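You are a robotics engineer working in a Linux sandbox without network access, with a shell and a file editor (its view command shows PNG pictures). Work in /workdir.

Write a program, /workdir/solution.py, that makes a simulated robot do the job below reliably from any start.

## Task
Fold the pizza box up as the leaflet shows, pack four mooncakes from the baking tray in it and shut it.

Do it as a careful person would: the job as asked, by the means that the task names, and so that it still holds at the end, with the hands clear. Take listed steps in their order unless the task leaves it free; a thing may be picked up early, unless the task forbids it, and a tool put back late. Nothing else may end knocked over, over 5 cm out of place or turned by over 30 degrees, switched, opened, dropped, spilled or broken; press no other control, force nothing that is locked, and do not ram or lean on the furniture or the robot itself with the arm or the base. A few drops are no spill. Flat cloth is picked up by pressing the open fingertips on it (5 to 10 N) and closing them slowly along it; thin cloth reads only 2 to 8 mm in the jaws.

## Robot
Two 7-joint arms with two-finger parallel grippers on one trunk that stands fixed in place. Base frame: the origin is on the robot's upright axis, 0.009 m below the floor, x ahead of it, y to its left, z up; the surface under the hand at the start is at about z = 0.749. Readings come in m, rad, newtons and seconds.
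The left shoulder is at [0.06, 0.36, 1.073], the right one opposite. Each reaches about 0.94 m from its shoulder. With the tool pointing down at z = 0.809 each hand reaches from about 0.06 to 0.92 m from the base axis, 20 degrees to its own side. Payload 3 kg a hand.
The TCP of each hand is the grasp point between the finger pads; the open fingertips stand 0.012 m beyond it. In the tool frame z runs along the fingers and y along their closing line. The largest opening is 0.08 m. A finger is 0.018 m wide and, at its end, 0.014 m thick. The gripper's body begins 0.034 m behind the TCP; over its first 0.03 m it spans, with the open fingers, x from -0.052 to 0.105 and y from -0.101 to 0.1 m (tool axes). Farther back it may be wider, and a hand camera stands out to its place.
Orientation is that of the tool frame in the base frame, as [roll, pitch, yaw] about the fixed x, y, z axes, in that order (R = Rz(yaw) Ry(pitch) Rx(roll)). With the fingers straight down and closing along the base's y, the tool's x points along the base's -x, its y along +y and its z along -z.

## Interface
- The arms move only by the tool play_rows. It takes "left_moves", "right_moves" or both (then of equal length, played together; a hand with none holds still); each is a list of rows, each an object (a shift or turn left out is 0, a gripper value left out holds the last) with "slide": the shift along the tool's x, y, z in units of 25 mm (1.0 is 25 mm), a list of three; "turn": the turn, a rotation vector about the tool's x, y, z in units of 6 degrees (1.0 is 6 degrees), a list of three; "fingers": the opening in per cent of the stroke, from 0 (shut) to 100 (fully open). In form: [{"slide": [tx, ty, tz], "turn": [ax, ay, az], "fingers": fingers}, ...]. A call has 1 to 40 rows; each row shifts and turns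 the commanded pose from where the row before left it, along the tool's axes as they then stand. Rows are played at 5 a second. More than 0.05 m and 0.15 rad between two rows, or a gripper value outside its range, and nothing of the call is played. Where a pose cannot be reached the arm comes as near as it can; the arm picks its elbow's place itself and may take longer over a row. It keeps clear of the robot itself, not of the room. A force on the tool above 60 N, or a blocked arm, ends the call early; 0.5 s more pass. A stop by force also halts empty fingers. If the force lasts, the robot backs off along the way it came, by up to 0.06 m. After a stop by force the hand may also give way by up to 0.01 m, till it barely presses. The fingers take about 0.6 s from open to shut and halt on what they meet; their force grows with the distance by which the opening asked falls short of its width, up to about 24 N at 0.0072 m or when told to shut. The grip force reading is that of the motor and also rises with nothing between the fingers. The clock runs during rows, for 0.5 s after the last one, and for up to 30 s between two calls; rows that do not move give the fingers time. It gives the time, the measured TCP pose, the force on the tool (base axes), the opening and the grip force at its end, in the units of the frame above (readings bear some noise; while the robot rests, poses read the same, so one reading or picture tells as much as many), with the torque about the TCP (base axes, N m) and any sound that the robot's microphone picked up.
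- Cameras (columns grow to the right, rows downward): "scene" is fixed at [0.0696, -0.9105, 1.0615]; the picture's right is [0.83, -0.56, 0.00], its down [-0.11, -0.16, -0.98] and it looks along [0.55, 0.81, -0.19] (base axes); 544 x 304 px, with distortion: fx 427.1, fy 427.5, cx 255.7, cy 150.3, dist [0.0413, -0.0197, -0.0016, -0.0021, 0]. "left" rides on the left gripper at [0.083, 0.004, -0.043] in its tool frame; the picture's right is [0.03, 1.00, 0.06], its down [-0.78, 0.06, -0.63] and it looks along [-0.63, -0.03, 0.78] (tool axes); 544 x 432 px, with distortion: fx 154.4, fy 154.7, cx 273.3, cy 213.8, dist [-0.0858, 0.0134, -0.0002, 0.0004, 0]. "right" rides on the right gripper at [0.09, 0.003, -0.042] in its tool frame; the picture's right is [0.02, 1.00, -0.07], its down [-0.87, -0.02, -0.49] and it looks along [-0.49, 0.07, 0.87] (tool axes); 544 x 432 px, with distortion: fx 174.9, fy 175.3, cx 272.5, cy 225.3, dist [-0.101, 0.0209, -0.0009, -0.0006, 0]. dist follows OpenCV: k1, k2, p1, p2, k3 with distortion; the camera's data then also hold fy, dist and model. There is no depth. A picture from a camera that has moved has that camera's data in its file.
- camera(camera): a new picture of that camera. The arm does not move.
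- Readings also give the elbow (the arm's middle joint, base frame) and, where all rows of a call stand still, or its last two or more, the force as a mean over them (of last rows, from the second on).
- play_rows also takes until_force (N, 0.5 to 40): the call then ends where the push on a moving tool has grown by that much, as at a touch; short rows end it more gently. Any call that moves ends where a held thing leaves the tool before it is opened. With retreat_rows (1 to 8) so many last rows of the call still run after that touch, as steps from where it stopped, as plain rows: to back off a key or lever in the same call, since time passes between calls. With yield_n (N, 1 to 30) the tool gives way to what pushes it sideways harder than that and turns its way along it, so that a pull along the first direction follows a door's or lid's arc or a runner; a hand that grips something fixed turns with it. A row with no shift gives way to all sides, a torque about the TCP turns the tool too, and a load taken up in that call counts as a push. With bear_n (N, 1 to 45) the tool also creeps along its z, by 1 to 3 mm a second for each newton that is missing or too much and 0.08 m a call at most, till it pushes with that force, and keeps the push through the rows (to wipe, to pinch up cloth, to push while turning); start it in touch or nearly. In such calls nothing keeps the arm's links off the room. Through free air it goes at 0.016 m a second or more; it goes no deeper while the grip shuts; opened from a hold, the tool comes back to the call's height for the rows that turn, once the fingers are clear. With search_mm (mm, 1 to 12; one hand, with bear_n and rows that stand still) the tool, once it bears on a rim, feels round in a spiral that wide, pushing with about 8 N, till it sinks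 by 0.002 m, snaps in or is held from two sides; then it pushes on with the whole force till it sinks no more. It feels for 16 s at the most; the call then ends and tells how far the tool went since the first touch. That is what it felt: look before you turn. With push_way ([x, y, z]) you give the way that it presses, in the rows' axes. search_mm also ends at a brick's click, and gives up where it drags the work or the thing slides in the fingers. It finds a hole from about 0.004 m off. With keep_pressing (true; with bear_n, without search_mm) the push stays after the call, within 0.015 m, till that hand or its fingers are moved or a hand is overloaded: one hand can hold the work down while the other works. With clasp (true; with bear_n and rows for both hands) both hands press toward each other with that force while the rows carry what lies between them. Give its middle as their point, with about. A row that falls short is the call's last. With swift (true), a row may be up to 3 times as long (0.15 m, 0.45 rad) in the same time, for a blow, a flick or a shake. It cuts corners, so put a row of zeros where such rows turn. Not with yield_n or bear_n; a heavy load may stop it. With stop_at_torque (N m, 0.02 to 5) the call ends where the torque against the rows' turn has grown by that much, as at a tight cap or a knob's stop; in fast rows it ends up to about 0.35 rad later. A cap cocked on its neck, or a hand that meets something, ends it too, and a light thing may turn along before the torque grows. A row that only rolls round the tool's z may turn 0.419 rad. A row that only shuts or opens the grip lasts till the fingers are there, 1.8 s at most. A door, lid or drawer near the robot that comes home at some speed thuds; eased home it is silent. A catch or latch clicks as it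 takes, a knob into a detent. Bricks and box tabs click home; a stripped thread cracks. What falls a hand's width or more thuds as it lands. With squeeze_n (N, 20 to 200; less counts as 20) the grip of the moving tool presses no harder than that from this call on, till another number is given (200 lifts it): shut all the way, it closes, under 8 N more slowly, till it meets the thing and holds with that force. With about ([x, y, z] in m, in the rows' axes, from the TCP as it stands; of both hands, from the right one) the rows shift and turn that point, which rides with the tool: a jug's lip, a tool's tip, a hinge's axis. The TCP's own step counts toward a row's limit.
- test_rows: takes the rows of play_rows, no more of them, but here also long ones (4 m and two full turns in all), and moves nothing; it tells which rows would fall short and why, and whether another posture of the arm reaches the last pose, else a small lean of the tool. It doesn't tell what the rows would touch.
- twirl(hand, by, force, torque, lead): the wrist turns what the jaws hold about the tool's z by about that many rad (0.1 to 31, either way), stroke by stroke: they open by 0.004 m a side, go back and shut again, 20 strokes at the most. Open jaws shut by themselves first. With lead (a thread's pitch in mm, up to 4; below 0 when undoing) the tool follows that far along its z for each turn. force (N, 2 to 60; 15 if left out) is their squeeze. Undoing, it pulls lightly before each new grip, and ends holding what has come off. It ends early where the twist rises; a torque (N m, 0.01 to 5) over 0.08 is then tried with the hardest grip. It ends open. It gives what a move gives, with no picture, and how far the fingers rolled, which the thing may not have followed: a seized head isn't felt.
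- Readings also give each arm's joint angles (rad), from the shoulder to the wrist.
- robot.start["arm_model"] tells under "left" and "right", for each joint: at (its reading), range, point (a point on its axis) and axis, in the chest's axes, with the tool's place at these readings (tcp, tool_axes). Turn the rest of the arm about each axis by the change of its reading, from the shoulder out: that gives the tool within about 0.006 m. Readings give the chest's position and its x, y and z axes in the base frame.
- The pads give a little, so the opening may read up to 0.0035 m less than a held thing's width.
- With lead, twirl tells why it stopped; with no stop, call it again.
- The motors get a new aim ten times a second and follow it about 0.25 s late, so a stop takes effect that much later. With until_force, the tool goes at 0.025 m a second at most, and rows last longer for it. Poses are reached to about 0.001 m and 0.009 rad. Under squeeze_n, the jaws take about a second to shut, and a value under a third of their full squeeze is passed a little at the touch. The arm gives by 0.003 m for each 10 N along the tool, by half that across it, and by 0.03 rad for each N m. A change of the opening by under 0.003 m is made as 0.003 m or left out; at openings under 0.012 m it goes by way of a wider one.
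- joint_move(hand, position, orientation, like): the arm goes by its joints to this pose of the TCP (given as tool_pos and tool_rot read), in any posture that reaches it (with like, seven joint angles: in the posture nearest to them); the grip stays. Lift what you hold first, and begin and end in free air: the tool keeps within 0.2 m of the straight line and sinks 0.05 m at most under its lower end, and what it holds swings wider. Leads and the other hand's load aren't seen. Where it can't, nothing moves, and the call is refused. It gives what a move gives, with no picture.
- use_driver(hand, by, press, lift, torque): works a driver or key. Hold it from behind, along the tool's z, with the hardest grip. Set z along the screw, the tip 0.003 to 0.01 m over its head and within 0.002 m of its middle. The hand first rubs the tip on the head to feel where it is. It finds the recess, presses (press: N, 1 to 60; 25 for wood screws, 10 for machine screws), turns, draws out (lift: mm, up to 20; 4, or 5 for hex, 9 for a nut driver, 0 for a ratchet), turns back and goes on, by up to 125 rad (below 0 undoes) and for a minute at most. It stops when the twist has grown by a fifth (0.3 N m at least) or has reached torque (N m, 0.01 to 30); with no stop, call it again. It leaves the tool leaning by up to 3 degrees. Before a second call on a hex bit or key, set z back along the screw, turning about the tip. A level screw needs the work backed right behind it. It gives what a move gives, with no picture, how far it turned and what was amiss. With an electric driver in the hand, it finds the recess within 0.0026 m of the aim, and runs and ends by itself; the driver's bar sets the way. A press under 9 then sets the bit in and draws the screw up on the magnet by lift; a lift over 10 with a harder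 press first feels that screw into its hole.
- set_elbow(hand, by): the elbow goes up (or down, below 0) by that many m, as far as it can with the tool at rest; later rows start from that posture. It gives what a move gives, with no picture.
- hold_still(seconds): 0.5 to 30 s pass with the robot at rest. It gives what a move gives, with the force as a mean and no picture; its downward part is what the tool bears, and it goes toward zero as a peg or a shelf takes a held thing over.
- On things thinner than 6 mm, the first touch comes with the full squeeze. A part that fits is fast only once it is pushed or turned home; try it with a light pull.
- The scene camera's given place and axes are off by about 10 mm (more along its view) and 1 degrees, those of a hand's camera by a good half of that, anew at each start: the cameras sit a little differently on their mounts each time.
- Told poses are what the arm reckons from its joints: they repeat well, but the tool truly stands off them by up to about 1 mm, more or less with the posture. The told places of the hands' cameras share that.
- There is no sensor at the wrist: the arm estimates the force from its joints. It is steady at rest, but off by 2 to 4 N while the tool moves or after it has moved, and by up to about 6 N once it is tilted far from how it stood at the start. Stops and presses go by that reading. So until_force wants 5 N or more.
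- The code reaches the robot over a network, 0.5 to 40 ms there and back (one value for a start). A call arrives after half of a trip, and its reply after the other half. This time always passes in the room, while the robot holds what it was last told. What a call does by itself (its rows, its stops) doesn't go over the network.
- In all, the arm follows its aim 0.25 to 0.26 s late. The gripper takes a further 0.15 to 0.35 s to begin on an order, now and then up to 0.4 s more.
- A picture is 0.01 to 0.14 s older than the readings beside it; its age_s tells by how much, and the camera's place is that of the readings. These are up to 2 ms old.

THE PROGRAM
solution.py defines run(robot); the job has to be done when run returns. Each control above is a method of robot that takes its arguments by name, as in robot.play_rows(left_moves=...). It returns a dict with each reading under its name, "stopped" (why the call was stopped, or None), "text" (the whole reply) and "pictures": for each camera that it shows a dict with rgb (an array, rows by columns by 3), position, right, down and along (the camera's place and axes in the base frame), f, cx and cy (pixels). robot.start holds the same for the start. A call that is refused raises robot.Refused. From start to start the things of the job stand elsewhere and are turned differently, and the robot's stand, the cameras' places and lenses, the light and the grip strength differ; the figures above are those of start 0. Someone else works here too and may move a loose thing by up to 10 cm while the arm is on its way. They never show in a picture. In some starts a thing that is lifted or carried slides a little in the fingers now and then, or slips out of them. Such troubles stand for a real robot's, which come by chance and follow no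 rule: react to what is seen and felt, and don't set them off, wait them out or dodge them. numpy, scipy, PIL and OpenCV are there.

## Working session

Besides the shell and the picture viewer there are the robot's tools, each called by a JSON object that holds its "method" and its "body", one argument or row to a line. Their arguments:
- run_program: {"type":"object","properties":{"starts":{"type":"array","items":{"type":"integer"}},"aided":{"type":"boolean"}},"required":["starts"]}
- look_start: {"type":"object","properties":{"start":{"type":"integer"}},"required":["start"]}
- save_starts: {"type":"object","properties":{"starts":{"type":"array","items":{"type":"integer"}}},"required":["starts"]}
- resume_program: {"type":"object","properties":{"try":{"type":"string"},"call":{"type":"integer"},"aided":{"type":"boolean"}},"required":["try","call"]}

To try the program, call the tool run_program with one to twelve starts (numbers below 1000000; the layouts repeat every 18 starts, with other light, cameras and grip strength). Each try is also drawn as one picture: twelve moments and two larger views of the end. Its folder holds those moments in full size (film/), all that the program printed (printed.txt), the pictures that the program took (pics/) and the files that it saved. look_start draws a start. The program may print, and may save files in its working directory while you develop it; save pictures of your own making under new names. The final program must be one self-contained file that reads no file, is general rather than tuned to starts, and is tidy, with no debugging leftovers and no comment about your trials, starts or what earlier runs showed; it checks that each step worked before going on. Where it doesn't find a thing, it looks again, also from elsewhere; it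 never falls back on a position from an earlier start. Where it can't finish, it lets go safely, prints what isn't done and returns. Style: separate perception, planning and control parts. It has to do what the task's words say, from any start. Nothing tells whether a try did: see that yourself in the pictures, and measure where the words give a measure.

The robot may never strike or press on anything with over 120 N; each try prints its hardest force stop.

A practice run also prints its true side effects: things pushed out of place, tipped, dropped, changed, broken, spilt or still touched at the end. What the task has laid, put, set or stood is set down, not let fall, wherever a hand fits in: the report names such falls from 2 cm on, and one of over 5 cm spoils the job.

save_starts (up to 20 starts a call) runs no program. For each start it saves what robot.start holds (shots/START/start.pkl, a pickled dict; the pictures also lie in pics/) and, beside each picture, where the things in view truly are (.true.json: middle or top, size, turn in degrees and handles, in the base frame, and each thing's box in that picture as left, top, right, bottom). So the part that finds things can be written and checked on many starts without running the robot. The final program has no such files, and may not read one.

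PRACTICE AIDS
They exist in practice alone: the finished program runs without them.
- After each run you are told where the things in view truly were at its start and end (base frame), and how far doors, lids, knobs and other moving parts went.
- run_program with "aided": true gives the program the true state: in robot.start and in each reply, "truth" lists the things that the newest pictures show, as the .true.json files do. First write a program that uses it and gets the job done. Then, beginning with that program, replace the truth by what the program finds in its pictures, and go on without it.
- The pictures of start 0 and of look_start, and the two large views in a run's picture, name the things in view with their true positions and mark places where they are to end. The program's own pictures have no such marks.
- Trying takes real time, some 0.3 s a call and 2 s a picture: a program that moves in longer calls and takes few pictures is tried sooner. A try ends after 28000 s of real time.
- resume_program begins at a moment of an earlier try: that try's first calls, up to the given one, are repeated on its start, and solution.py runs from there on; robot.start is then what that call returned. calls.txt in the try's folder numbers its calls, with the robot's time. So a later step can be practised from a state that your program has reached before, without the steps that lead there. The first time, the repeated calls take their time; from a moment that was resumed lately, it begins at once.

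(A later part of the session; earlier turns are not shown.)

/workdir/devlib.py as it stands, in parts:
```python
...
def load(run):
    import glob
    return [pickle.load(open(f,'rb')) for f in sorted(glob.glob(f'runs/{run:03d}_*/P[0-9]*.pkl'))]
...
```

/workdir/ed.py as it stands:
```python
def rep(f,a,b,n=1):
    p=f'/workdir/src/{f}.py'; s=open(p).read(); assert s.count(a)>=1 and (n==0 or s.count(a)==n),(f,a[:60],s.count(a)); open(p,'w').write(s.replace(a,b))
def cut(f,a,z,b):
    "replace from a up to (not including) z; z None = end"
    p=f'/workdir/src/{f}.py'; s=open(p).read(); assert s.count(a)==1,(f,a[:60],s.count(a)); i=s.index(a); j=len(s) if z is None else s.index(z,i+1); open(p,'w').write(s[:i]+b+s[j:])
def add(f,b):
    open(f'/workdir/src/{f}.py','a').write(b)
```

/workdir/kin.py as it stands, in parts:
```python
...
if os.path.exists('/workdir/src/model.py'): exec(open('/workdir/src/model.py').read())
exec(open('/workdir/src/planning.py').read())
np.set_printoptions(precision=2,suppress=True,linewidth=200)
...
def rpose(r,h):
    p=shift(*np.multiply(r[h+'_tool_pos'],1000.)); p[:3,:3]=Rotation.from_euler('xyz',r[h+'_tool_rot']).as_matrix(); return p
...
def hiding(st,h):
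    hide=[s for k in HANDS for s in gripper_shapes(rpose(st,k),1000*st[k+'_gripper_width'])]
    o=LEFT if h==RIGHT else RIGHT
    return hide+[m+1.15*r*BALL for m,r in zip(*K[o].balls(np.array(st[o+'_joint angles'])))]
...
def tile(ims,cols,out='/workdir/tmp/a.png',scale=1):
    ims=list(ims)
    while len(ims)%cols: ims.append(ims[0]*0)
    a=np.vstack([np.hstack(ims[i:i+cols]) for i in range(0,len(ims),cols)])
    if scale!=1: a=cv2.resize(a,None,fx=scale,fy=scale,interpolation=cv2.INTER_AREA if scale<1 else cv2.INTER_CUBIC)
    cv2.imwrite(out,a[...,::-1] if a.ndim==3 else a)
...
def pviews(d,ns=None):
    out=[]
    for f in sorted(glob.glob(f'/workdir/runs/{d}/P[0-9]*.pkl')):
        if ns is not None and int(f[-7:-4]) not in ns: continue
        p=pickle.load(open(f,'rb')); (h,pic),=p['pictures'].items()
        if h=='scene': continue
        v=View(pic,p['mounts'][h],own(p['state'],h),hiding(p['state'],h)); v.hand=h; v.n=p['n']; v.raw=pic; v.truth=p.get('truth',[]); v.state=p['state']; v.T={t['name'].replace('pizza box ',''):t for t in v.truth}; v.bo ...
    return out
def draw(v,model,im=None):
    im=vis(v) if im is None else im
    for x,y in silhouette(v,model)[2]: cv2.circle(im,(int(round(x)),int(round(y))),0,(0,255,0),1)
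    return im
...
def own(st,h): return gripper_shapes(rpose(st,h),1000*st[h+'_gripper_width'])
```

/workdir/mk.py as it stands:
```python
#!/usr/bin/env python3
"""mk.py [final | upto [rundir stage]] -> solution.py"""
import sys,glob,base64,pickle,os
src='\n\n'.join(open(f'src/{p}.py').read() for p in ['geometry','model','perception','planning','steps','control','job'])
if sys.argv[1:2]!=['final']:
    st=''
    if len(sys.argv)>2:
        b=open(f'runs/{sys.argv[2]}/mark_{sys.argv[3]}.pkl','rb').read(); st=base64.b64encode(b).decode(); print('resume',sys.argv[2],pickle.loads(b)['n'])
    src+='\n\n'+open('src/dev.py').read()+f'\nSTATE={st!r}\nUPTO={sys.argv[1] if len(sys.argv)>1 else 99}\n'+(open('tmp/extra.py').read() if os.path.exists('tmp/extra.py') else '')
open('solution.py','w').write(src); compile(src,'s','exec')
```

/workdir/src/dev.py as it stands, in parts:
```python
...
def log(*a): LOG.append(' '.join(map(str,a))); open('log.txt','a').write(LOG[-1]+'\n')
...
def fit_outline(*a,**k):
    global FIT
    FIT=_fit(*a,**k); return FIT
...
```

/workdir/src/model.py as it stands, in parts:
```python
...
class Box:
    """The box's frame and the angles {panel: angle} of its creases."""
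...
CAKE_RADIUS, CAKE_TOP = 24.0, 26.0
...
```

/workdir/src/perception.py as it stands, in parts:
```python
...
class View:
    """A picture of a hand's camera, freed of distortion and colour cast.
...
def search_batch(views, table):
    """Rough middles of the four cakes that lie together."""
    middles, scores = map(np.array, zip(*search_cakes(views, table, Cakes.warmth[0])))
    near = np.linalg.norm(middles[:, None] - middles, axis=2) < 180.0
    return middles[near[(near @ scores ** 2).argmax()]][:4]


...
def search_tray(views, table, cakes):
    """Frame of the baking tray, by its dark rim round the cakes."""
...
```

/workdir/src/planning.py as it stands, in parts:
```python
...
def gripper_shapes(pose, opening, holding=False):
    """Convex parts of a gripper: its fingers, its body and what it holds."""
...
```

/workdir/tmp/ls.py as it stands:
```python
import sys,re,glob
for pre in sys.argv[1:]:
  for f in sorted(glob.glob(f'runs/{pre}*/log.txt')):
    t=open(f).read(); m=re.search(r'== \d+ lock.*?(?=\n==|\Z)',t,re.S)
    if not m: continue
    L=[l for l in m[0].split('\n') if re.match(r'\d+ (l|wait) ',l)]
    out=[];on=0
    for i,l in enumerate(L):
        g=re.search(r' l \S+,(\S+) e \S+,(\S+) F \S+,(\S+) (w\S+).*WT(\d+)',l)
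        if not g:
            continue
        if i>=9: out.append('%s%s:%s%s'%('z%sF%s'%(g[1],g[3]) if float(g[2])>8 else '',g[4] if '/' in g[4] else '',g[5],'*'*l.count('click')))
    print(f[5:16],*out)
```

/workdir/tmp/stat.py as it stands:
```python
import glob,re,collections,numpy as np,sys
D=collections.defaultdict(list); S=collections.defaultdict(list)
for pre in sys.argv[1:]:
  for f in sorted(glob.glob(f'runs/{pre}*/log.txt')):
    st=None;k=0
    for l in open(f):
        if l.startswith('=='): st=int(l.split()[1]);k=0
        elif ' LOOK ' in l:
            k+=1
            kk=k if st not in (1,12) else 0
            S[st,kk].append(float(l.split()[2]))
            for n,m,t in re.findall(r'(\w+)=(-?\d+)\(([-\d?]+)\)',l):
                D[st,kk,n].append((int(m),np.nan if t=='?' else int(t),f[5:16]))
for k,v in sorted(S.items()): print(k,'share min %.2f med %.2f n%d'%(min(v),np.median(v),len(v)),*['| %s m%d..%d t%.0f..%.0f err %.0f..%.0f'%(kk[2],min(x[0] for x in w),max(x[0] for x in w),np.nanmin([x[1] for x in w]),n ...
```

```bash
cd /workdir && sed -i "s/rep('\([a-z]*\)\.py'/rep('\1'/" tmp/e.py && ./q tmp/e.py && ./mk.py && grep "MISSED\|FAILED" runs/103_*/log.txt; cat > tmp/q.py <<'EOF'
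from kin import *
import re
for d in sorted(glob.glob('runs/10[23]_start*')):
    d=d[5:]
    st=pickle.load(open(f'runs/{d}/mark_1.pkl','rb'))
    V=pviews(d,range(st['n']+1))
    T={}
    for v in V: T.update(v.T)
    cakes=search_batch(V[2:-1],st['table'])
    tray,score,half=search_tray(V[-1:],st['table'],cakes)
    t=T['baking tray']
    print(d,'%.2f'%score,half*2,np.array(t['size'])*1000,'err',tray[:2,3]-np.array(t['centre'][:2])*1000)
    # shares with cake in hand
EOF
./q -W ignore tmp/q.py
```

```text
102_start71 0.55 [174.72 193.44] [183. 193.  12.] err [-3.  2.]
102_start72 0.61 [161.28 178.56] [161. 192.  12.] err [-1.  1.]
102_start73 0.63 [161.28 178.56] [159. 180.  13.] err [ 2. -3.]
102_start74 0.63 [181.44 200.88] [181. 202.  12.] err [-2.  0.]
102_start75 0.48 [161.28 178.56] [174. 178.  13.] err [-3.  1.]
102_start76 0.56 [168. 186.] [172. 183.  11.] err [ 3. -4.]
103_start74 0.64 [181.44 200.88] [181. 202.  12.] err [-2.  0.]
103_start75 0.48 [161.28 178.56] [174. 178.  13.] err [-3.  1.]
103_start77 0.58 [181.44 200.88] [178. 199.  11.] err [-1.  1.]
103_start78 0.67 [161.28 178.56] [162. 176.  12.] err [-1. -2.]
103_start79 0.64 [161.28 178.56] [171. 176.  12.] err [ 2. -1.]
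103_start80 0.62 [168. 186.] [162. 195.  12.] err [-5. -2.]
```

```bash
cd /workdir && cat > tmp/e.py <<'EOF'
from ed import *
rep('planning','(*(self.tray_half + 5), 100 + CAKE_TOP)','(*(self.tray_half + 7), 100 + CAKE_TOP)')
EOF
./q tmp/e.py; ./mk.py; cat > tmp/q.py <<'EOF'
from kin import *
for d in sorted(glob.glob('runs/10[23]_start*')):
    st=pickle.load(open(f'{d}/mark_12.pkl','rb'))
    out=[]
    for l in open(d+'/log.txt'):
        w=l.split()
        if len(w)>1 and w[1]=='LOOK' and int(w[0])>st['n']:
            p=pickle.load(open(f'{d}/P{int(w[0]):03d}.pkl','rb')); (h,pic),=p['pictures'].items(); s=p['state']
            if not 0.038<s['left_gripper_width']<0.053: continue
            hid=hiding(s,h)+gripper_shapes(rpose(s,h),1000*s[h+'_gripper_width'],True)
            v=View(pic,p['mounts'][h],own(s,h),hid)
            b,sh=fit_outline([v],Box(*p['box']),dict(x=3,y=3,yaw=1.5,back=3))
            out.append('%s->%.2f'%(w[2],sh))
    print(d,*out)
EOF
./q -W ignore tmp/q.py
```

```text
Traceback (most recent call last):
  File "/workdir/tmp/q.py", line 8, in <module>
    p=pickle.load(open(f'{d}/P{int(w[0]):03d}.pkl','rb')); (h,pic),=p['pictures'].items(); s=p['state']
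                  ~~~~^^^^^^^^^^^^^^^^^^^^^^^^^^^^^^^^^^
FileNotFoundError: [Errno 2] No such file or directory: 'runs/102_start71/P364.pkl'
```

```bash
cd /workdir && cat src/steps.py
```

```text
# ---------------------------------------------------------------------------
# Planning: the steps of the leaflet
# ---------------------------------------------------------------------------

QUARTERS = (0.25, 0.5, 0.75, 1.0)


def on_arc(angle, along):
    """Outward distance from the crease, and height, of the point `along` a raised panel's outer face."""
    return along * cos(angle) + SKIN * sin(angle), SKIN + along * sin(angle) - SKIN * cos(angle)


def about(point, motion):
    return shift(*point) @ motion @ inverse(shift(*point))


def side_hold(angle=90.0, z=0.0):
    """The right hand's grip on the far side."""
    return shift(z=z) @ about((0, HALF_WIDTH, SKIN), turn("x", angle - 90)) @ tool((53, HALF_WIDTH, 16), 0, 20, 0)


def tipped(angle):
    """The box tipped forward over its front edge."""
    return about((-88, 0, 0), turn("y", -angle))


def front_hold(angle=0.0, z=0.0):
    """The left hand's grip on the front wall."""
    return shift(z=z) @ tipped(angle) @ tool((-83, 10, 13), -90)


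def lid_frame(back, lid, tip=0.0):
    """Frame at the middle of the lid's crease, with x along the lid and z to its inner side."""
    return tipped(tip) @ shift(HALF_LENGTH, 0, SKIN) @ turn("y", -back) @ shift(WALL) @ turn("y", -lid)


def look_at_blank(work):
    """Makes sure that the loose blank still lies where a step was planned for it."""
    planned = place_of(work.box.frame)
    work.look(HANDS)
    work.require(np.all(np.abs(place_of(work.box.frame) - planned) < (15.0, 20.0, 5.0)), "the blank was moved", Missed)


def slide_blank(work, side, bearings, route):
    """Sets the shut hands into two opposite notches of the flat blank and takes it along a route."""
    def nested(z, play):
        for edges, bearing in zip(NOTCHES, bearings):
            pose = tool((0, 0, z), bearing)
            corners, normals = np.moveaxis(np.multiply(edges, (1.0, side)), 1, 0)
            off = play + np.abs(normals @ pose[:2, :2]) @ (9.0, 14.0)
            yield shift(*np.linalg.solve(normals, dot(corners, normals) + off)) @ pose

    def both(z, play, speed):
        work.together(*([pose] for pose in nested(z, play)), speed)

    for hand, pose in zip(HANDS, nested(110, 2.5)):
        work.reach(hand, pose, 0.0)
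    look_at_blank(work)
    both(7, 2.5, 100)
    for hand in HANDS:
        work.feel_table(hand)
    both(1.4, 2.5, 30)
    both(1.4, 0.0, 15)
    work.carry(route)
    both(4, 2.5, 15)
    both(130, 2.5, 150)
    work.look(HANDS)


def plan_slide(kinematics, scene, box, goal):
    """Arguments of slide_blank that bring the blank to the frame `goal`, or as far as there is room."""
    start, z = place_of(box.frame), goal[2, 3]
    way = place_of(goal) - start
    bends = places_round(0.0, (50.0, 50.0, 0.3 * way[2]), (1, 1, 1))
    bends, parts = np.tile(bends, (3, 1)), np.repeat((1.0, 0.6, 0.3), len(bends))
    route = [frames_at(start + parts[:, None] * share * (way + 2 * (1 - share) * bends), z)
             for share in np.linspace(0.1, 1.0, 10)]
    options = []
    for side, *bearings in itertools.product((FAR, NEAR), (-130.0, -90.0, -50.0), (-130.0, -90.0, -50.0)):
        trial = Rehearsal(kinematics, scene, frames_at(start + 0 * bends, z), box)
        cost = (trial.cost(slide_blank, side, bearings, route) + 0.6 * np.sqrt(1.0 - parts)
                + 0.001 * np.abs(np.add(bearings, 90.0)).sum() + 0.0002 * np.abs(bends).sum(axis=1)
                + 0.005 * max(side * way[2], 0.0))
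        options.append((cost.min(), side, bearings, [frames[cost.argmin()] for frames in route]))
    return min(options, key=lambda option: option[0])[1:]


def crease_sides(work):
    """Holds the far side down and levers the rest up, so that a finger gets under the near side."""
    def press(z):
        return tool((10, 108, z), 90, 8, 90, tip=(8, 0, 12))

    def lever(angle, along):
        out, z = on_arc(angle, along)
        return tool((-10, HALF_WIDTH - out, z), 180, min(1.2 * angle, 50), -90, tip=(0, 14, 12))

    def scoop(out, z):
        return tool((-50, HALF_WIDTH - out, z), 180, 35, -90, tip=(0, -30, 12))

    def held(tilt, angle):
        y, z = HALF_WIDTH * (1 - 2 * cos(tilt)), SKIN + 2 * HALF_WIDTH * sin(tilt)
        return tool((-50, y - 28 * cos(angle), z + 28 * sin(angle)), 180, 90 - angle, -90, tip=(0, 0, 0)) @ turn("y", -10)

    work.reach(LEFT, tool((-150, -20, 190), 180), FULL_OPENING, 38.0)
    work.reach(RIGHT, tool((170, 70, 170), 90), FULL_OPENING, 40.0)
    look_at_blank(work)
    work.go(RIGHT, [shift(150) @ press(100), press(20)])
    work.go(LEFT, [shift(-100, 0, 100) @ lever(0, 220), shift(z=7) @ lever(0, 220)], opening=0.0)
    work.feel_table(LEFT)
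    work.go(RIGHT, [press(-9)], 40)
    work.go(LEFT, [lever(0, along) for along in (220, 205)], 20)
    work.go(LEFT, [lever(angle, 205) for angle in np.arange(1.5, 45.1, 1.5)], 60)
    work.wait(3.0)
    work.go(LEFT, [lever(angle, 205) for angle in range(42, 16, -3)] + [lever(17, 225)], 60)
    work.go(LEFT, [scoop(232, 60), scoop(222, 9)], 100, opening=60.0)
    work.go(LEFT, [scoop(203, 9), scoop(199, 22), scoop(189, 52), held(20, 55)], 50)
    work.pinch(LEFT, "near side")
    work.go(RIGHT, [press(10), press(70)], 60)
    work.go(LEFT, [held(tilt, 65 - tilt / 2) for tilt in (15, 10, 4)], 60)
    work.go(LEFT, [held(1, 65)], 12)
    work.expect({"near side": 63.0, "far side": 18.0})


def raise_far_side(work):
    """Stands the far side up with a finger of the right hand, which then holds the box by it."""
    def scoop(y, z):
        return tool((50, y, z), 0, tip=(0, -30, 12))

    work.reach(RIGHT, scoop(125, 100), 60.0, 40.0)
    work.look([RIGHT], {"far side": 8.0, "near side": 4.0, "back": 2.0, "front": 2.0, "z": 2.0, "roll": 2.0})
    start = work.box.angles["far side"]
    work.require(start > 5.0, "the far side has not been creased")
    path = [(140.0, 60.0), (140.0, max(2.0, WALL * sin(start) - 9))]
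    path += [(HALF_WIDTH + on_arc(angle, WALL - 2.5 * cos(angle))[0], max(2.0, WALL * sin(angle) - 9))
             for angle in np.linspace(start, 80.0, 9)]
    work.go(RIGHT, [scoop(*point) for point in path[:2]], 100)
    work.go(RIGHT, [scoop(*point) for point in path[2:]], 50)
    work.grip(RIGHT, 24.0)
    work.go(RIGHT, [side_hold(z=23), side_hold()], 60)
    work.pinch(RIGHT, "far side")
    work.grip(LEFT, 50.0)
    work.go(RIGHT, [side_hold(z=-2)], 40)
    work.by(LEFT, (0, -25, 8), 100)
    work.by(LEFT, (0, -10, 35), 100)
    work.expect({"far side": 90.0, "near side": 15.0, "back": 0.0, "front": 0.0})


def raise_near_side(work):
    """Bends the near side over until it stays up."""
    def push(out, z):
        return tool((-20, -HALF_WIDTH - out, z), 180, 10, 180, tip=(0, 14, 12))

    work.go(LEFT, [push(58, 65), push(54, 12)], opening=0.0)
    work.go(LEFT, [push(40, 16), push(23, 32)] + [push(*on_arc(angle, 37)) for angle in (90, 110, 125, 135, 146)], 60)
    work.wait(6.0)
    work.go(LEFT, [push(*on_arc(angle, 37)) for angle in (135, 120, 100)] + [push(30, 35)], 80)
    work.go(LEFT, [tool((-60, -135, 90), 180, 10, 180), tool((-150, -50, 130), 180, 10, 180)], opening=FULL_OPENING)
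    work.verify(LEFT, {"near side": 82.0}, {"near front ear": 10.0})


def fold_front_ear(work, side):
    """Sweeps a front ear in with the shut fingertips, so low that its side does not tip inward."""
    def finger(angle):
        up = np.array([0.0, side * cos(wall), sin(wall)])
        inward = np.array([0.0, -side * sin(wall), cos(wall)])
        along = np.array([-cos(angle), 0.0, 0.0]) + sin(angle) * inward
        facing = np.array([sin(angle), cos(angle) * inward[1], 0.0])
        facing /= np.linalg.norm(facing)
        spot = np.array([-EAR_ROOT, side * HALF_WIDTH, SKIN - 4.0]) + height * up + 40.0 * along
        point = spot - facing * (SKIN + np.abs(facing) @ (9.0, 14.0, 0.0))
        return about(point, turn("x", tilt * max(cos(angle), 0.0))) @ tool(point, 180, lean, 180)

    wall, height, lean, tilt, y = {NEAR: (min(work.box.angles["near side"], 78.0), 18.0, 10.0, 14.0, -130.0),
                                   FAR: (90.0, 22.0, 15.0, 0.0, 110.0)}[side]
    work.go(LEFT, [tool((-120, y, z), 180, lean, 180) for z in (80, 24)], opening=0.0)
    work.go(LEFT, [finger(angle) for angle in range(min(5, 10 * side), 141, 15)], 60)
    work.wait(2.0)
    work.go(LEFT, [finger(angle) for angle in (120, 100, 80, 60)], 100)
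    work.by(LEFT, (0, 0, 60))
    work.verify(LEFT, {SIDE_NAME[side] + " front ear": 78.0}, {"near side": 6.0}, 25.0)


def knuckle(x, z, lean=35.0):
    """The half open left hand with the back of a fingertip at (x, z) from the front wall's crease."""
    return tool((x - HALF_LENGTH, 10, z + SKIN), -90, lean, 180, tip=(0, -39, 12))


def raise_front(work):
    """Lifts the box by its far side to get a finger under the front wall's end, and bends that wall up."""
    def lifted(height):
        return shift(z=height) @ about((0, HALF_WIDTH, 0), turn("x", np.degrees(np.arcsin(0.45 * height / HALF_WIDTH))))

    def scoop(x, z):
        return lifted(47) @ tool((x, 40, z), -90, 35, 180, tip=(0, 20, 12))

    def held(front, inner):
        angles, lengths = np.array([front, (front + inner) / 2, inner]), (WALL, WALL_TOP, 41.0)
        point = (-HALF_LENGTH - cos(angles) @ lengths, 40, SKIN + sin(angles) @ lengths)
        return tool(point, -90, 90 - inner, 180, tip=(0, 0, 0))

    work.go(LEFT, [tool((-190, 60, 130), 180, 15, 180)])
    work.go(RIGHT, [side_hold(80, 10), side_hold(68, 47)], 60)
    work.reach(LEFT, scoop(-205, 70), 40.0)
    work.go(LEFT, [scoop(-205, -14)])
    work.go(LEFT, [scoop(-180, -14), scoop(-178, 0), scoop(-175, 12), lifted(47) @ held(7, 55)], 40)
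    work.pinch(LEFT, "front wall")
    work.together([lifted(47 - 47 * t) @ held(7 + 33 * t, 55 + 7 * t) for t in QUARTERS],
                  [side_hold(68, 47 - 49 * t) for t in QUARTERS], 40)
    work.go(LEFT, [held(40 + 50 * t, 62 + 30 * t) for t in QUARTERS], 40)
    work.go(RIGHT, [side_hold(z=-2)], 40)
    work.go(LEFT, [held(90 - 45 * t, 90 - 30 * t) for t in QUARTERS], 60)
    work.grip(LEFT, 44.0)
    work.go(LEFT, [held(45, 60) @ shift(z=-60)], 100)
    work.go(LEFT, [knuckle(-98, 99)], 100, opening=50.0)
    work.expect({"top": 5.0, "inner": 8.0, "near side": 74.0, "near front ear": 70.0, "far front ear": 85.0})
    work.verify(LEFT, {"front": 41.0}, {"top": 6.0, "inner": 4.0, "near side": 8.0})


def lock_front(work):
    """Rolls the inner wall over the ears, squeezes it flat and presses its tabs home with the palm."""
    def astride(x, z, lean=0.0):
        return tool((x, 10, z), -90, lean, 180)

    def flatten():
        work.pinch(LEFT, "front wall", (7.0, 26.0))
        for _ in range(3):
            if work.opening[LEFT] > 12.5:
                work.go(LEFT, [astride(-82, 14 + 0.3 * max(lean, 0), lean) for lean in (0, 5, 9, 0, -4, 0)], 20, spin=8.0)
                work.pinch(LEFT, "front wall", (7.0, 26.0))

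    def press_home():
        work.guide(LEFT, 9.0)
        work.go(LEFT, [astride(-83.5, -12)], 15)
        work.wait(1.0)
        clicked = work.clicks() >= 2
        work.grip(LEFT, 15.0)
        work.go(LEFT, [astride(-83.5, -10)], 15)
        work.grip(LEFT, 0.0)
        work.wait(3.0)
        work.grip(LEFT, 16.0)
        work.go(LEFT, [front_hold()], 20)
        flatten()
        return clicked and work.opening[LEFT] < 12.5

    work.go(LEFT, [knuckle(-98, 99), knuckle(-88, 58)], 100)
    work.go(LEFT, [knuckle(-92 * cos(angle), 92 * sin(angle)) for angle in (45, 60, 75, 90)], 60)
    work.go(LEFT, [knuckle(along * sin(angle) - SKIN * cos(angle), WALL + along * cos(angle) + SKIN * sin(angle), lean)
                   for angle, along, lean in ((20, 45, 30), (45, 47, 20), (65, 48, 8), (78, 49, 0))], 30)
    work.go(LEFT, [astride(-72, 56), astride(-72, 38), astride(-75, 32), astride(-78, 23)], 15)
    work.go(LEFT, [astride(-75, 22)], 20, opening=28.0)
    work.go(LEFT, [astride(-77, 14), astride(-77, -7)], 15)
    work.wait(3.0)
    work.go(LEFT, [astride(-77, 13)], 15, opening=32.0)
    work.go(LEFT, [astride(-82, 13)], 15)
    flatten()
    work.require(any(press_home() for _ in range(5)), "the tabs did not click home")
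    work.go(LEFT, [front_hold(z=-2)], 20)
    work.expect({"front": 90.0, "top": 81.0, "inner": 99.0, "near side": 90.0, "near front ear": 90.0, "far front ear": 90.0})
    work.grip(RIGHT, 30.0)
    work.by(RIGHT, (10, 0, 55))


def fold_back_ear(work, side):
    """Turns a back ear in with one finger, then squeezes it against its side so that it stays square."""
    def finger(angle, z=28.0):
        off = SKIN + 9 * abs(sin(angle)) + 7 * abs(cos(angle))
        point = (EAR_ROOT + 32 * cos(angle) + off * sin(angle), side * (HALF_WIDTH - 32 * sin(angle) + off * cos(angle)), z)
        return about(point, turn("x", min(side, 0) * (90 - angle) / 9)) @ tool(point, 0, 25, 0, tip=(0, side * 27, 12))

    def astride(x, opening, z=28.0):
        return tool((x, side * (HALF_WIDTH + SKIN - opening / 2), z), 0, 25, 0)

    ear, lookout = SIDE_NAME[side] + " back ear", tool((170, 30, 120), 0, 20, 0)
    work.reach(RIGHT, lookout, FULL_OPENING)
    work.look([RIGHT], {ear: 10.0})
    start = min(work.box.angles[ear], 0.0) - 15.0
    work.go(RIGHT, [finger(start, 65), finger(start)], opening=40.0)
    work.go(RIGHT, [finger(angle) for angle in range(-15, 91, 15)] + [astride(60, 32)], 80)
    work.go(RIGHT, [astride(60, 17)], 15, opening=17.0)
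    work.wait(1.5)
    work.go(RIGHT, [astride(60, 32)], 15, opening=40.0)
    work.go(RIGHT, [astride(95, 32), astride(95, 32, 65)], 100)
    work.go(RIGHT, [lookout], opening=FULL_OPENING)
    work.verify(RIGHT, {ear: 88.0}, tolerance=25.0)


LID_LOOKOUT = tool((390, 50, 260), 0, 20, 0)
LID_PLAY = {"back": 10.0, "lid": 4.0}


def look_at_lid(work, hands=(RIGHT,)):
    work.reach(RIGHT, LID_LOOKOUT, FULL_OPENING)
    work.look(hands, LID_PLAY)
    return work.box.angles["back"], work.box.angles["lid"]


def verify_lid(work, angles):
    work.reach(RIGHT, LID_LOOKOUT, FULL_OPENING)
    work.verify(RIGHT, angles, LID_PLAY, 18.0)


def wing_hold(side, angle, slant=5.0, back=0.0):
    """The right hand on a wing's free corner, in the lid's frame."""
    return (shift(134 + back, side * LID_HALF_WIDTH) @ turn("x", side * angle) @ shift(y=side * 27)
            @ turn("x", side * (slant - 90)) @ tool((0, 0, 0), 0, 50, 0, tip=(0, 0, 0)))


def bend_held_wing(work, side, lid):
    work.go(RIGHT, [lid @ wing_hold(side, angle) for angle in (45, 60, 75, 90, 100)], 60)
    work.go(RIGHT, [lid @ wing_hold(side, angle, 0) for angle in (90, 70, 50)], 60)
    work.grip(RIGHT, 60.0)
    work.go(RIGHT, [lid @ wing_hold(side, 50, 0, 70), shift(z=20) @ lid @ wing_hold(side, 90, 0, 100)], 120)


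def crease_back(work):
    """Tips the box forward to get hold of the far wing, stands the back wall up by it, and bends that wing in."""
    hanging = lid_frame(-2, -1, 25)
    work.reach(RIGHT, tool((370, 40, 240), 0, 25, 0), 70.0)
    work.go(LEFT, [front_hold(5, 4), front_hold(12, 4), front_hold(25)], 60)
    work.go(RIGHT, [hanging @ wing_hold(FAR, 0, 45, 60)])
    work.go(RIGHT, [hanging @ wing_hold(FAR, 0, 45)], 60)
    work.pinch(RIGHT, "far wing")
    work.together([front_hold(25 - 25 * t, -2 * t) for t in QUARTERS],
                  [lid_frame(45 * t, 0, 25 - 25 * t) @ wing_hold(FAR, 35) for t in QUARTERS], 60)
    work.go(RIGHT, [lid_frame(back, 5) @ wing_hold(FAR, 62 - 0.6 * back) for back in (55, 65, 75, 85, 90)], 60)
    work.wait(1.0)
    work.go(RIGHT, [lid_frame(back, 3) @ wing_hold(FAR, 62 - 0.6 * back) for back in (80, 70, 60, 45)], 60)
    bend_held_wing(work, FAR, lid_frame(40, 2))
    verify_lid(work, {"back": 32.0, "far wing": 51.0})


def crease_near_wing(work):
    lid = lid_frame(*look_at_lid(work))
    work.go(RIGHT, [lid @ wing_hold(NEAR, 90, 0, 110), lid @ wing_hold(NEAR, 0, 45, 70)], opening=70.0)
    work.go(RIGHT, [lid @ wing_hold(NEAR, 0, 45)], 60)
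    work.pinch(RIGHT, "near wing")
    bend_held_wing(work, NEAR, lid)
    verify_lid(work, {"near wing": 51.0})


def crease_flap(work):
    def held(angle, slant, back=0.0):
        return shift(LID_LENGTH) @ turn("y", -angle) @ tool((26, 0, 0), -90, 90 - slant, 0, tip=(0, 0, back))

    back, hinge = look_at_lid(work)
    lid = lid_frame(back, hinge)
    work.go(RIGHT, [lid @ held(0, 25, 90), lid @ held(0, 25, 45)], opening=60.0)
    work.go(RIGHT, [lid @ held(0, 25)], 60)
    work.pinch(RIGHT, "flap")
    work.go(RIGHT, [lid_frame(back - 12 * t, hinge) @ held(20 + 85 * t, 5) for t in (0,) + QUARTERS], 60)
    work.go(RIGHT, [lid_frame(back - 12 * t, hinge) @ held(52 + 53 * t, 5 * t) for t in (0.5, 0)], 60)
    work.grip(RIGHT, 50.0)
    work.go(RIGHT, [lid @ held(52, 0, 70)], 100)
    verify_lid(work, {"flap": 52.0})


def lay_lid_down(work):
    back, _ = look_at_lid(work)
    work.reach(RIGHT, lid_frame(back + 25, 0) @ tool((115, 0, SKIN), 0, 20, 0), 0.0)
    work.go(RIGHT, [lid_frame(angle, 0) @ tool((120, 0, SKIN), 0, angle / 2, 0) for angle in np.linspace(back, 0, 4)], 100)
    work.wait(5.0)
    work.by(RIGHT, (0, 0, 110))
    work.expect({"lid": 0.0})
    work.verify(RIGHT, {"back": 1.0}, {"back": 4.0, "flap": 8.0, "far wing": 8.0, "near wing": 8.0}, 8.0)


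def square_wing(work, side, angle=164.0):
    """With one finger on the lid, swings the other against a wing and holds it folded over to `angle`."""
    def compass(out, z, sink=5.0):
        lean = np.degrees(np.arcsin((z - CARD) / 94.0))
        span = 94.0 * cos(lean)
        swing = np.degrees(np.arctan2(9.0, span) + np.arcsin((LID_HALF_WIDTH + out - 28.0) / np.hypot(span, 9.0)))
        return tool((LID_ROOT + 30, side * 28, CARD - sink), side * (swing - 90), lean + 0.3 * max(sink, 0.0),
                    180 + side * swing, tip=(0, side * 54, 12))

    over = [(18, 27), (5, 31), on_arc(105, 31), on_arc(120, 31), on_arc(135, 32), on_arc(150, 33), on_arc(angle, 33)]
    work.reach(RIGHT, compass(36, 17, -110), FULL_OPENING)
    work.look([RIGHT], {"back": 4.0, "far wing": 8.0, "near wing": 8.0})
    work.go(RIGHT, [compass(36, 17, -5)], 100)
    work.go(RIGHT, [compass(36, 17)], 30)
    work.go(RIGHT, [compass(*point) for point in [(29, 20)] + over], 40, spin=20.0)
    work.wait(8.0)
    work.go(RIGHT, [compass(*point) for point in over[-2::-1]], 60, spin=30.0)
    work.go(RIGHT, [compass(18, 27, -100)], 100)
    work.verify(RIGHT, {SIDE_NAME[side] + " wing": 93.0}, {"back": 4.0}, 5.0)


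def behind_lid(back, lid, along, lean, camera=0.0, tip=0.0, gap=0.0, corner=0.0):
    """The right hand with a fingertip's edge against the lid's outer face; it rolls about a point of that edge."""
    return tool(apply(lid_frame(back, lid, tip), (along, 0, -SKIN - gap)), camera, lean, 0, tip=(-9, corner, 12))


def raise_lid(work):
    """Tips the box forward to get the fingers under the lid, and stands the back wall up for good."""
    under = behind_lid(-3, 0, 140, 75, tip=25, gap=12)
    work.go(RIGHT, [tool((300, 0, 150), 0, 20, 0)], opening=0.0)
    work.reach(RIGHT, shift(130, 0, 10) @ under)
    work.go(LEFT, [front_hold(5, 3), front_hold(15, 3), front_hold(25)], 60)
    work.go(RIGHT, [shift(60, 0, 10) @ under, under], 80)
    work.together([front_hold(25 - 25 * t, -2 * t) for t in QUARTERS],
                  [behind_lid(50 * t, 0, 140, 75 - 15 * t, tip=25 - 25 * t) for t in QUARTERS], 60)
    work.go(RIGHT, [behind_lid(back, lid, 140, 60) for back, lid in ((60, 1), (70, 2), (80, 3), (90, 8))], 80)
    work.wait(6.0)
    work.go(RIGHT, [behind_lid(back, 0, 140, 65) for back in (80, 70, 60, 50, 40, 30)], 80)
    work.by(RIGHT, (100, 0, 40))
    verify_lid(work, {"back": 40.0})


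CAKE_GRIP = 9.5
SLOTS = ((30.0, 30.0), (30.0, -30.0), (-30.0, 30.0), (-30.0, -30.0))


def slot_bearing(slot):
    """Bearing with which the fingers pass between the cakes beside a slot."""
    return 180.0 + 45.0 * np.sign(slot[0] * slot[1])


def cake_hold(slot, z):
    return tool((*slot, z), slot_bearing(slot))


def look_inside(work):
    work.reach(LEFT, tool((10, 0, 150), 180), FULL_OPENING)
    return work.look([LEFT], {"back": 6.0})


def visit_slots(work):
    look_inside(work)
    for slot in SLOTS:
        work.reach(LEFT, cake_hold(slot, CARD + CAKE_GRIP), 56.0)


def choose_grip(arm, scene, cakes):
    """The left hand's pose on the cake where arm and fingers have most room."""
    poses = np.array([tool(foot + (0.0, 0.0, CAKE_GRIP), bearing) for foot in cakes.feet for bearing in range(40, 231, 10)])
    joints, miss = arm.solve(poses, SWIVEL[LEFT])
    middles, radii = arm.balls(joints)
    others = np.abs(apply(inverse(poses), cakes.feet)[..., :2])
    gaps = np.linalg.norm((np.abs(others - (0.0, cakes.radius + 12.5)) - (9.0, 8.0)).clip(0), axis=2) - cakes.radius
    gaps[others.max(axis=2) < 1.0] = np.inf
    rooms = np.array([(arm.margin(joints) - miss) / 16.0, (scene.clearance(middles) - radii).min(axis=1) / 25.0,
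                      gaps.min(axis=1) / 12.0])
    return poses[(((1.0 - rooms).clip(0) ** 2).sum(axis=0) + 0.0005 * np.abs(yaw_of(poses) % 360 - 160)).argmin()]


def shut_lid(work):
    """The left hand stops the box and tucks the flap in while the right one brings the lid down."""
    def stop(x, z, lean=65.0):
        return tool((x, 0, z), 0, lean, 180, tip=(9, 0, 12))

    def span(lid, x=0.0, z=40.0):
        slope = 90.0 - lid
        lean = slope + np.degrees(np.arcsin((SKIN + (WALL + SKIN - z) * cos(slope) - SKIN * sin(slope)) / FULL_OPENING))
        return tool((HALF_LENGTH + SKIN + x, -9, z), -90, lean, 0, tip=(0, -40, 12))

    def on_flap(angle):
        x, _, z = apply(lid_frame(90, 70) @ shift(LID_LENGTH) @ turn("y", -angle), (26, 0, -SKIN))
        return stop(x, z, 55)

    work.reach(LEFT, stop(-110, 120), 70.0)
    back = look_at_lid(work, HANDS)[0] - 9.0
    work.go(LEFT, [stop(-100, 46)])
    work.go(LEFT, [stop(-88, 46)], 30)
    work.go(RIGHT, [behind_lid(back, 0, along, 63, corner=54) for along in (250, 145)])
    work.go(RIGHT, [behind_lid(*stage, corner=54) for stage in (
        (50, 0, 145, 63), (55, 0, 145, 65, -30), (60, 0, 145, 67, -60), (65, 0, 145, 70, -90), (77, 1, 140, 70, -90),
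        (88, 4, 120, 70, -90), (90, 10, 102, 66, -90), (90, 20, 92, 60, -90), (90, 28, 88, 56, -90))], 80)
    work.go(RIGHT, [span(36, 8, 45), span(45, 3), span(55), span(62), span(70)], 60)
    work.go(LEFT, [stop(-118, 46), stop(-115, 85, 55), stop(-100, 98, 55)], 60)
    work.go(LEFT, [on_flap(angle) for angle in (60, 80, 100, 112)], 30)
    work.together([stop(-72, 70, 55)], [span(79.5)], 20)
    work.go(LEFT, [stop(-100, 75, 55)], 30)
    work.go(RIGHT, [span(85), span(92)], 30)
    work.wait(8.0)
    work.go(RIGHT, [span(86), span(84, 8), span(84, 10, 100)], 30)
    work.expect({"back": 88.0, "lid": 93.0, "flap": 86.0, "near wing": 92.0, "far wing": 92.0})
```

```bash
cd /workdir && cat > tmp/q.py <<'EOF'
from kin import *
for d in sorted(glob.glob('runs/10[23]_start*')):
    st=pickle.load(open(f'{d}/mark_12.pkl','rb'))
    out=[]
    for f in sorted(glob.glob(d+'/P[0-9]*.pkl')):
        if int(f[-7:-4])>st['n']:
            p=pickle.load(open(f,'rb')); (h,pic),=p['pictures'].items(); s=p['state']
            if h!='left' or not 0.038<s['left_gripper_width']<0.053: continue
            hid=hiding(s,h)+gripper_shapes(rpose(s,h),1000*s[h+'_gripper_width'],True)
            v=View(pic,p['mounts'][h],own(s,h),hid)
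            b,sh=fit_outline([v],Box(*p['box']),dict(x=3,y=3,yaw=1.5,back=3))
            out.append('%.2f/%.1f'%(sh,np.linalg.norm((b.frame-p['box'][0])[:2,3])))
    print(d,*out)
EOF
./q -W ignore tmp/q.py; ./q -W ignore tmp/stat.py 103; python3 tmp/ls.py 103
```

```text
runs/102_start71 0.93/1.2 0.96/0.8 0.99/1.1 0.92/0.7 0.97/1.3 0.88/0.5
runs/102_start72 0.91/0.7 0.94/1.0 0.96/0.2 0.95/1.3
runs/102_start73 0.82/1.8 0.86/1.9 0.97/0.6 1.00/0.8
runs/102_start74 0.88/2.0 0.96/1.2 0.90/1.6
runs/102_start75 0.94/0.9 0.96/1.6 0.96/1.8 0.92/2.1 0.97/0.5 0.89/1.3
runs/102_start76 0.78/0.7 0.98/0.2 0.98/1.3 1.00/1.8 0.99/0.7
runs/103_start74 0.86/2.0 0.96/1.0 0.96/0.9 0.89/2.1 0.97/0.9 0.92/0.7
runs/103_start75 0.89/2.0 0.98/3.2 0.96/2.0 0.89/2.1 0.97/0.3 0.97/2.4
runs/103_start77 0.92/1.8 0.94/1.8 0.92/1.2 0.99/1.5
runs/103_start78 0.90/2.1 0.89/2.3 0.95/1.2 0.97/0.7
runs/103_start79 0.90/1.3 1.00/1.2 0.95/1.7 0.98/1.0
runs/103_start80 0.87/1.4 0.98/2.0 0.88/1.3 0.85/1.6
(1, 0) share min 0.82 med 0.97 n18
(2, 1) share min 0.88 med 0.91 n6 | LS m16..20 t20..20 err -4..0 | RS m62..63 t62..63 err -1..0 | BW m0..0 t-1..0 err 0..1 | FW m0..1 t1..1 err -1..0
(2, 2) share min 0.81 med 0.97 n6 | RS m80..81 t81..81 err -1..0 | RFE m-1..0 t-1..-1 err 0..1
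(3, 1) share min 0.63 med 0.97 n6 | RFE m76..78 t75..78 err -2..2 | RS m76..78 t76..78 err 0..1
(3, 2) share min 0.62 med 0.97 n6 | LFE m63..78 t75..76 err -13..3 | RS m75..77 t77..78 err -2..-1
(4, 1) share min 0.71 med 0.76 n6 | FW m40..45 t42..43 err -2..3 | WT m4..8 t5..7 err -1..3 | IW m5..9 t9..10 err -4..0 | RS m75..77 t75..77 err -1..1
(6, 1) share min 0.88 med 0.97 n6 | LBE m-1..1 t0..1 err -2..0
(6, 2) share min 0.86 med 0.96 n6 | LBE m86..87 t87..88 err -1..0
(6, 3) share min 0.90 med 0.96 n6 | RBE m-3..-1 tnan..nan err nan..nan
(6, 4) share min 0.92 med 0.96 n6 | RBE m86..87 tnan..nan err nan..nan
(7, 1) share min 0.80 med 0.84 n6 | BW m24..33 t32..33 err -3..0 | LW m48..56 tnan..nan err nan..nan | LID m0..13 tnan..nan err nan..nan
(8, 1) share min 0.80 med 0.86 n6 | BW m16..33 t32..33 err -17..1 | LID m-1..21 tnan..nan err nan..nan
(8, 2) share min 0.90 med 0.91 n6 | RW m47..59 tnan..nan err nan..nan | BW m19..33 t29..33 err -10..0 | LID m-2..13 tnan..nan err nan..nan
(9, 1) share min 0.89 med 0.92 n6 | BW m21..33 t29..33 err -8..0 | LID m-2..11 tnan..nan err nan..nan
(9, 2) share min 0.93 med 0.93 n6 | FL m49..52 tnan..nan err nan..nan | BW m21..31 t28..31 err -8..1 | LID m-1..9 tnan..nan err nan..nan
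(9, 3) share min 0.92 med 0.94 n6 | BW m22..31 t28..31 err -7..1 | LID m-1..9 tnan..nan err nan..nan
(9, 4) share min 0.98 med 0.99 n6 | BW m0..1 tnan..nan err nan..nan | FL m51..54 t52..55 err -1..0 | LW m51..54 t50..51 err 1..3 | RW m49..52 t50..50 err 0..0
(10, 1) share min 0.95 med 0.97 n6 | BW m0..2 tnan..nan err nan..nan | LW m50..51 t50..51 err 0..1 | RW m49..53 tnan..nan err nan..nan
(10, 2) share min 0.94 med 0.97 n6 | LW m93..95 t93..95 err 0..1 | BW m0..0 tnan..nan err nan..nan
(10, 3) share min 0.95 med 0.97 n6 | BW m0..1 tnan..nan err nan..nan | LW m94..96 tnan..nan err nan..nan | RW m50..51 t50..50 err 0..1
(10, 4) share min 0.90 med 0.96 n6 | RW m94..96 t94..96 err 0..1 | BW m0..0 tnan..nan err nan..nan
(11, 1) share min 0.86 med 0.93 n6 | BW m37..40 t40..40 err -3..0 | LID m1..4 tnan..nan err nan..nan
(12, 0) share min 0.13 med 0.92 n58 | BW m37..51 t39..40 err -3..0
(13, 1) share min 0.89 med 0.94 n6 | BW m36..40 tnan..nan err nan..nan | LID m0..4 tnan..nan err nan..nan
(14, 1) share min 0.99 med 1.00 n6 | BW m86..87 t87..88 err -2..-1 | LID m92..93 t94..94 err -2..-1
103_start74 w21.6/26.2:86 w9.5/26.0:81** w9.5/25.9:81 :81 :81 :81 w10.3/3.6:81 z4F31w10.5/4.6:90 z4F29:90 z4F26:90 z4F27w9.5/25.9:91 z4F-0:91 :91 w9.5/26.7:91 w9.5/26.2:91
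103_start75 w20.8/37.0:84 w9.3/37.1:81** w9.3/36.6:81 :80 :80 :80 w9.9/3.1:82 z3F30w10.2/4.6:90 z3F0:90 z3F23:90 z3F26w9.3/37.0:91 z3F2:91 :91 w9.3/37.6:91 w9.3/37.2:91
103_start77 w9.2/65.0:72 :76 :77 :77 w9.4/5.6:80 z3F30w9.4/5.5:90** z3F1:90 z3F25:90 z3F26w9.2/64.5:91 z3F4:90 :90 w9.2/65.0:90 w9.2/64.9:91
103_start78 w9.3/29.0:73 :78 :78 :78 w10.7/1.1:79 z5F26w9.4/12.7:91** z5F0:90 z5F21:90 z5F21w9.4/29.5:91 z5F-2:90 :90 w9.4/28.5:91 w9.4/28.9:91
103_start79 w9.1/54.5:76 :78 :79 :79 w9.9/4.9:82** z4F28w9.9/5.3:90 z4F1:90 z4F24:90 z4F24w9.1/54.9:92 z4F-0:91 :91 w9.1/55.1:91 w9.1/55.2:91
103_start80 w22.0/41.6:88 w9.3/42.4:72 w9.3/41.5:71 :70 :70 :70 w9.3/39.5:72 :74 :75 :75 :75 z4F33w11.8/6.7:89** z5F1:90 z4F27:90 z4F29w9.3/41.8:91 z5F2:90 :90 w9.3/41.9:90 w9.3/41.9:90
```

```bash
cd /workdir && grep "LOOK.*LID" runs/103_*/log.txt | awk '{l=$0; if (match(l,/LID=[0-9]+/)) { v=substr(l,RSTART+4,RLENGTH-4)+0; if (v>5 && v<80) print l}}'; grep -h "LOOK.*LID" runs/10[0-2]_*/log.txt | awk '{l=$0; if (match(l,/LID=[0-9]+/)) { v=substr(l,RSTART+4,RLENGTH-4)+0; if (v>5 && v<80) print l}}'
```

```text
runs/103_start75/log.txt:222 LOOK 0.80 #1,-0,1 y-0 BW=24(?) LW=56(?) LID=13(?)
runs/103_start75/log.txt:226 LOOK 0.85 #2,-0,1 y-0 BW=16(33) LID=21(?)
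runs/103_start75/log.txt:235 LOOK 0.92 #1,-1,1 y-0 RW=59(?) BW=19(29) LID=13(?)
runs/103_start75/log.txt:237 LOOK 0.92 #1,-0,1 y-0 BW=21(29) LID=11(?)
runs/103_start75/log.txt:247 LOOK 0.93 #1,-0,1 y-0 FL=50(?) BW=21(29) LID=9(?)
runs/103_start75/log.txt:249 LOOK 0.94 #1,-0,1 y-0 BW=22(29) LID=9(?)
```

```bash
cd /workdir && cat > tmp/q.py <<'EOF'
from kin import *
V=pviews('103_start75',[222,226])
ims=[]
for v in V:
    b0=Box(v.box.frame,{**v.box.angles,'back':32,'lid':0})
    for sp in (4,1.5):
        b,sh=fit_outline([v],b0,{'x':.7,'y':.7,'yaw':.35,'back':10,'lid':sp,'far wing':10})
        print(v.n,sp,sh,b.angles['back'],b.angles['lid'],b.angles['far wing'],{k:t['now'] for k,t in v.T.items() if 'now' in t})
        ims.append(draw(v,b)[60:360,140:540])
tile(ims[:2],2,scale=1.6)
EOF
./q -W ignore tmp/q.py; ./lg 103_start75 7 9 150 | cut -c1-170
```

```text
222 4 0.8343373493975904 24.37895559039271 12.052078709429116 55.838356126449725 {'inner wall': 90.2, 'front wall': 89.5, 'wall top': 90.4, 'left front ear': 89.6, 'right front ear': 89.6, 'left side': 89.2, 'right side': 90.1, 'left back ear': 87.9, 'right back ear': 86.7, 'lid flap': -0.0}
222 1.5 0.7275985663082437 33.226799062986984 0.9459301671699801 50.75300669630106 {'inner wall': 90.2, 'front wall': 89.5, 'wall top': 90.4, 'left front ear': 89.6, 'right front ear': 89.6, 'left side': 89.2, 'right side': 90.1, 'left back ear': 87.9, 'right back ear': 86.7, 'lid flap': -0.0}
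226 4 0.8917910447761194 33.63436110276464 -0.3045670126028104 50.136679526652756 {'inner wall': 90.2, 'front wall': 89.5, 'wall top': 90.4, 'left front ear': 89.6, 'right front ear': 89.6, 'left side': 89.2, 'right side': 90.1, 'left back ear': 87.9, 'right back ear': 86.7, 'back wall': 33.2}
226 1.5 0.8917910447761194 33.516380343016536 -0.1552772795172066 50.19446272990809 {'inner wall': 90.2, 'front wall': 89.5, 'wall top': 90.4, 'left front ear': 89.6, 'right front ear': 89.6, 'left side': 89.2, 'right side': 90.1, 'left back ear': 87.9, 'right back ear': 86.7, 'back wall': 33.2}
== 7 crease the back wall and the far wing 207 [ 557.5 -172.2  -88.7]
208 r 370,40,241 e -0.0,0.3,1.2 F -2,0,-2 w69 #1,0,1 
209 l -88,7,14 e 0.0,0.0,-0.2 F -1,-0,0 w9.3/37.1 #-8,-1,38 t25 
210 r 287,99,159 e 0.2,0.8,0.8 F -2,-1,-3 w69 #-7,-1,39 t25 
211 r 232,99,136 e 0.1,0.4,0.2 F -3,-1,-4 w69 #-7,-1,38 t25 
212 r 231,98,136 e -0.2,-0.2,0.2 F -4,-2,-2 w4 #-7,-0,35 t23 LW42
213 l -82,7,13 e 0.2,-0.4,1.9 F -4,-1,4 w9.3/37.0 #2,-3,3 y-1 t1 LID9 LW40
213 r 203,94,132 e 1.9,0.4,0.8 F 2,1,-2 w3 #2,-3,3 y-1 t1 LID9 LW40
214 r 74,97,174 e 0.3,0.5,0.4 F 0,1,-2 w3 #3,-4,2 y-2 t1 LID6 LW15
215 wait #3,-4,2 y-2 t1 LID6 LW15
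216 r 196,94,136 e -0.5,1.1,1.1 F -2,-0,0 w3 #3,-3,1 y-1 LID6 LW40
217 r 202,74,130 e -1.2,-0.4,0.5 F -4,-2,-2 w3 #3,1,1 y1 LID6 LW103
218 r 206,90,128 e -0.1,0.7,1.2 F -1,0,-0 w3 #3,-3,1 y-1 LID5 LW50
219 r 206,90,127 e -0.1,0.5,0.4 F -2,-1,-2 w60 #2,-2,1 LW51
220 r 277,77,218 e -0.2,0.2,0.6 F -1,1,-2 w60 #2,-1,1 LW51
221 r 389,50,261 e -0.5,0.1,1.4 F -2,1,-1 w80 #2,-1,1 
222 LOOK 0.80 #1,-0,1 BW=24(?) LW=56(?) LID=13(?)
COVER back -6027
COVER far wing -61
== 8 crease the near wing 222 [ 557.2 -172.6  -88.9]
223 l -81,2,12 e 1.3,0.2,1.4 F 1,-1,5 w9.3/37.1 #3,10,1 y10 BW33 
223 r 374,131,260 e -0.2,0.1,0.5 F -2,0,-2 w80 #3,10,1 y10 BW33 
224 r 389,50,261 e -0.7,0.4,0.8 F -2,0,-2 w80 #2,-1,1 y-1 BW33 
226 LOOK 0.85 #2,-0,1 BW=16(33) LID=21(?)
227 r 291,-98,128 e 0.2,0.5,-0.4 F 0,2,-0 w70 #1,-0,1 
228 r 235,-98,87 e 0.3,0.2,0.9 F -1,2,-0 w70 #1,-0,1 
229 r 236,-98,87 e 0.6,0.3,1.0 F -0,4,1 w5 #1,-1,1 LID6 RW39
230 r 222,-75,107 e 1.3,-0.3,1.4 F 2,-1,2 w3 #-0,-1,1 LID4 RW104
231 r 225,-89,104 e 2.2,0.3,1.4 F 3,3,2 w3 #-1,1,1 y1 LID3 RW50
232 r 223,-90,102 e 0.5,-0.2,-0.6 F -1,1,0 w60 #1,1,1 y1 RW50
233 r 300,-77,186 e 0.9,-0.1,-0.2 F -1,-1,-1 w60 #1,-0,1 RW50
234 r 390,50,259 e -0.0,0.4,-0.4 F -2,1,-1 w80 #1,-0,1 BW29 
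235 LOOK 0.92 #1,-1,1 RW=59(?) BW=19(29) LID=13(?)
COVER near wing -457
== 9 crease the flap 235 [ 567.3 -172.8  -78.5]
```

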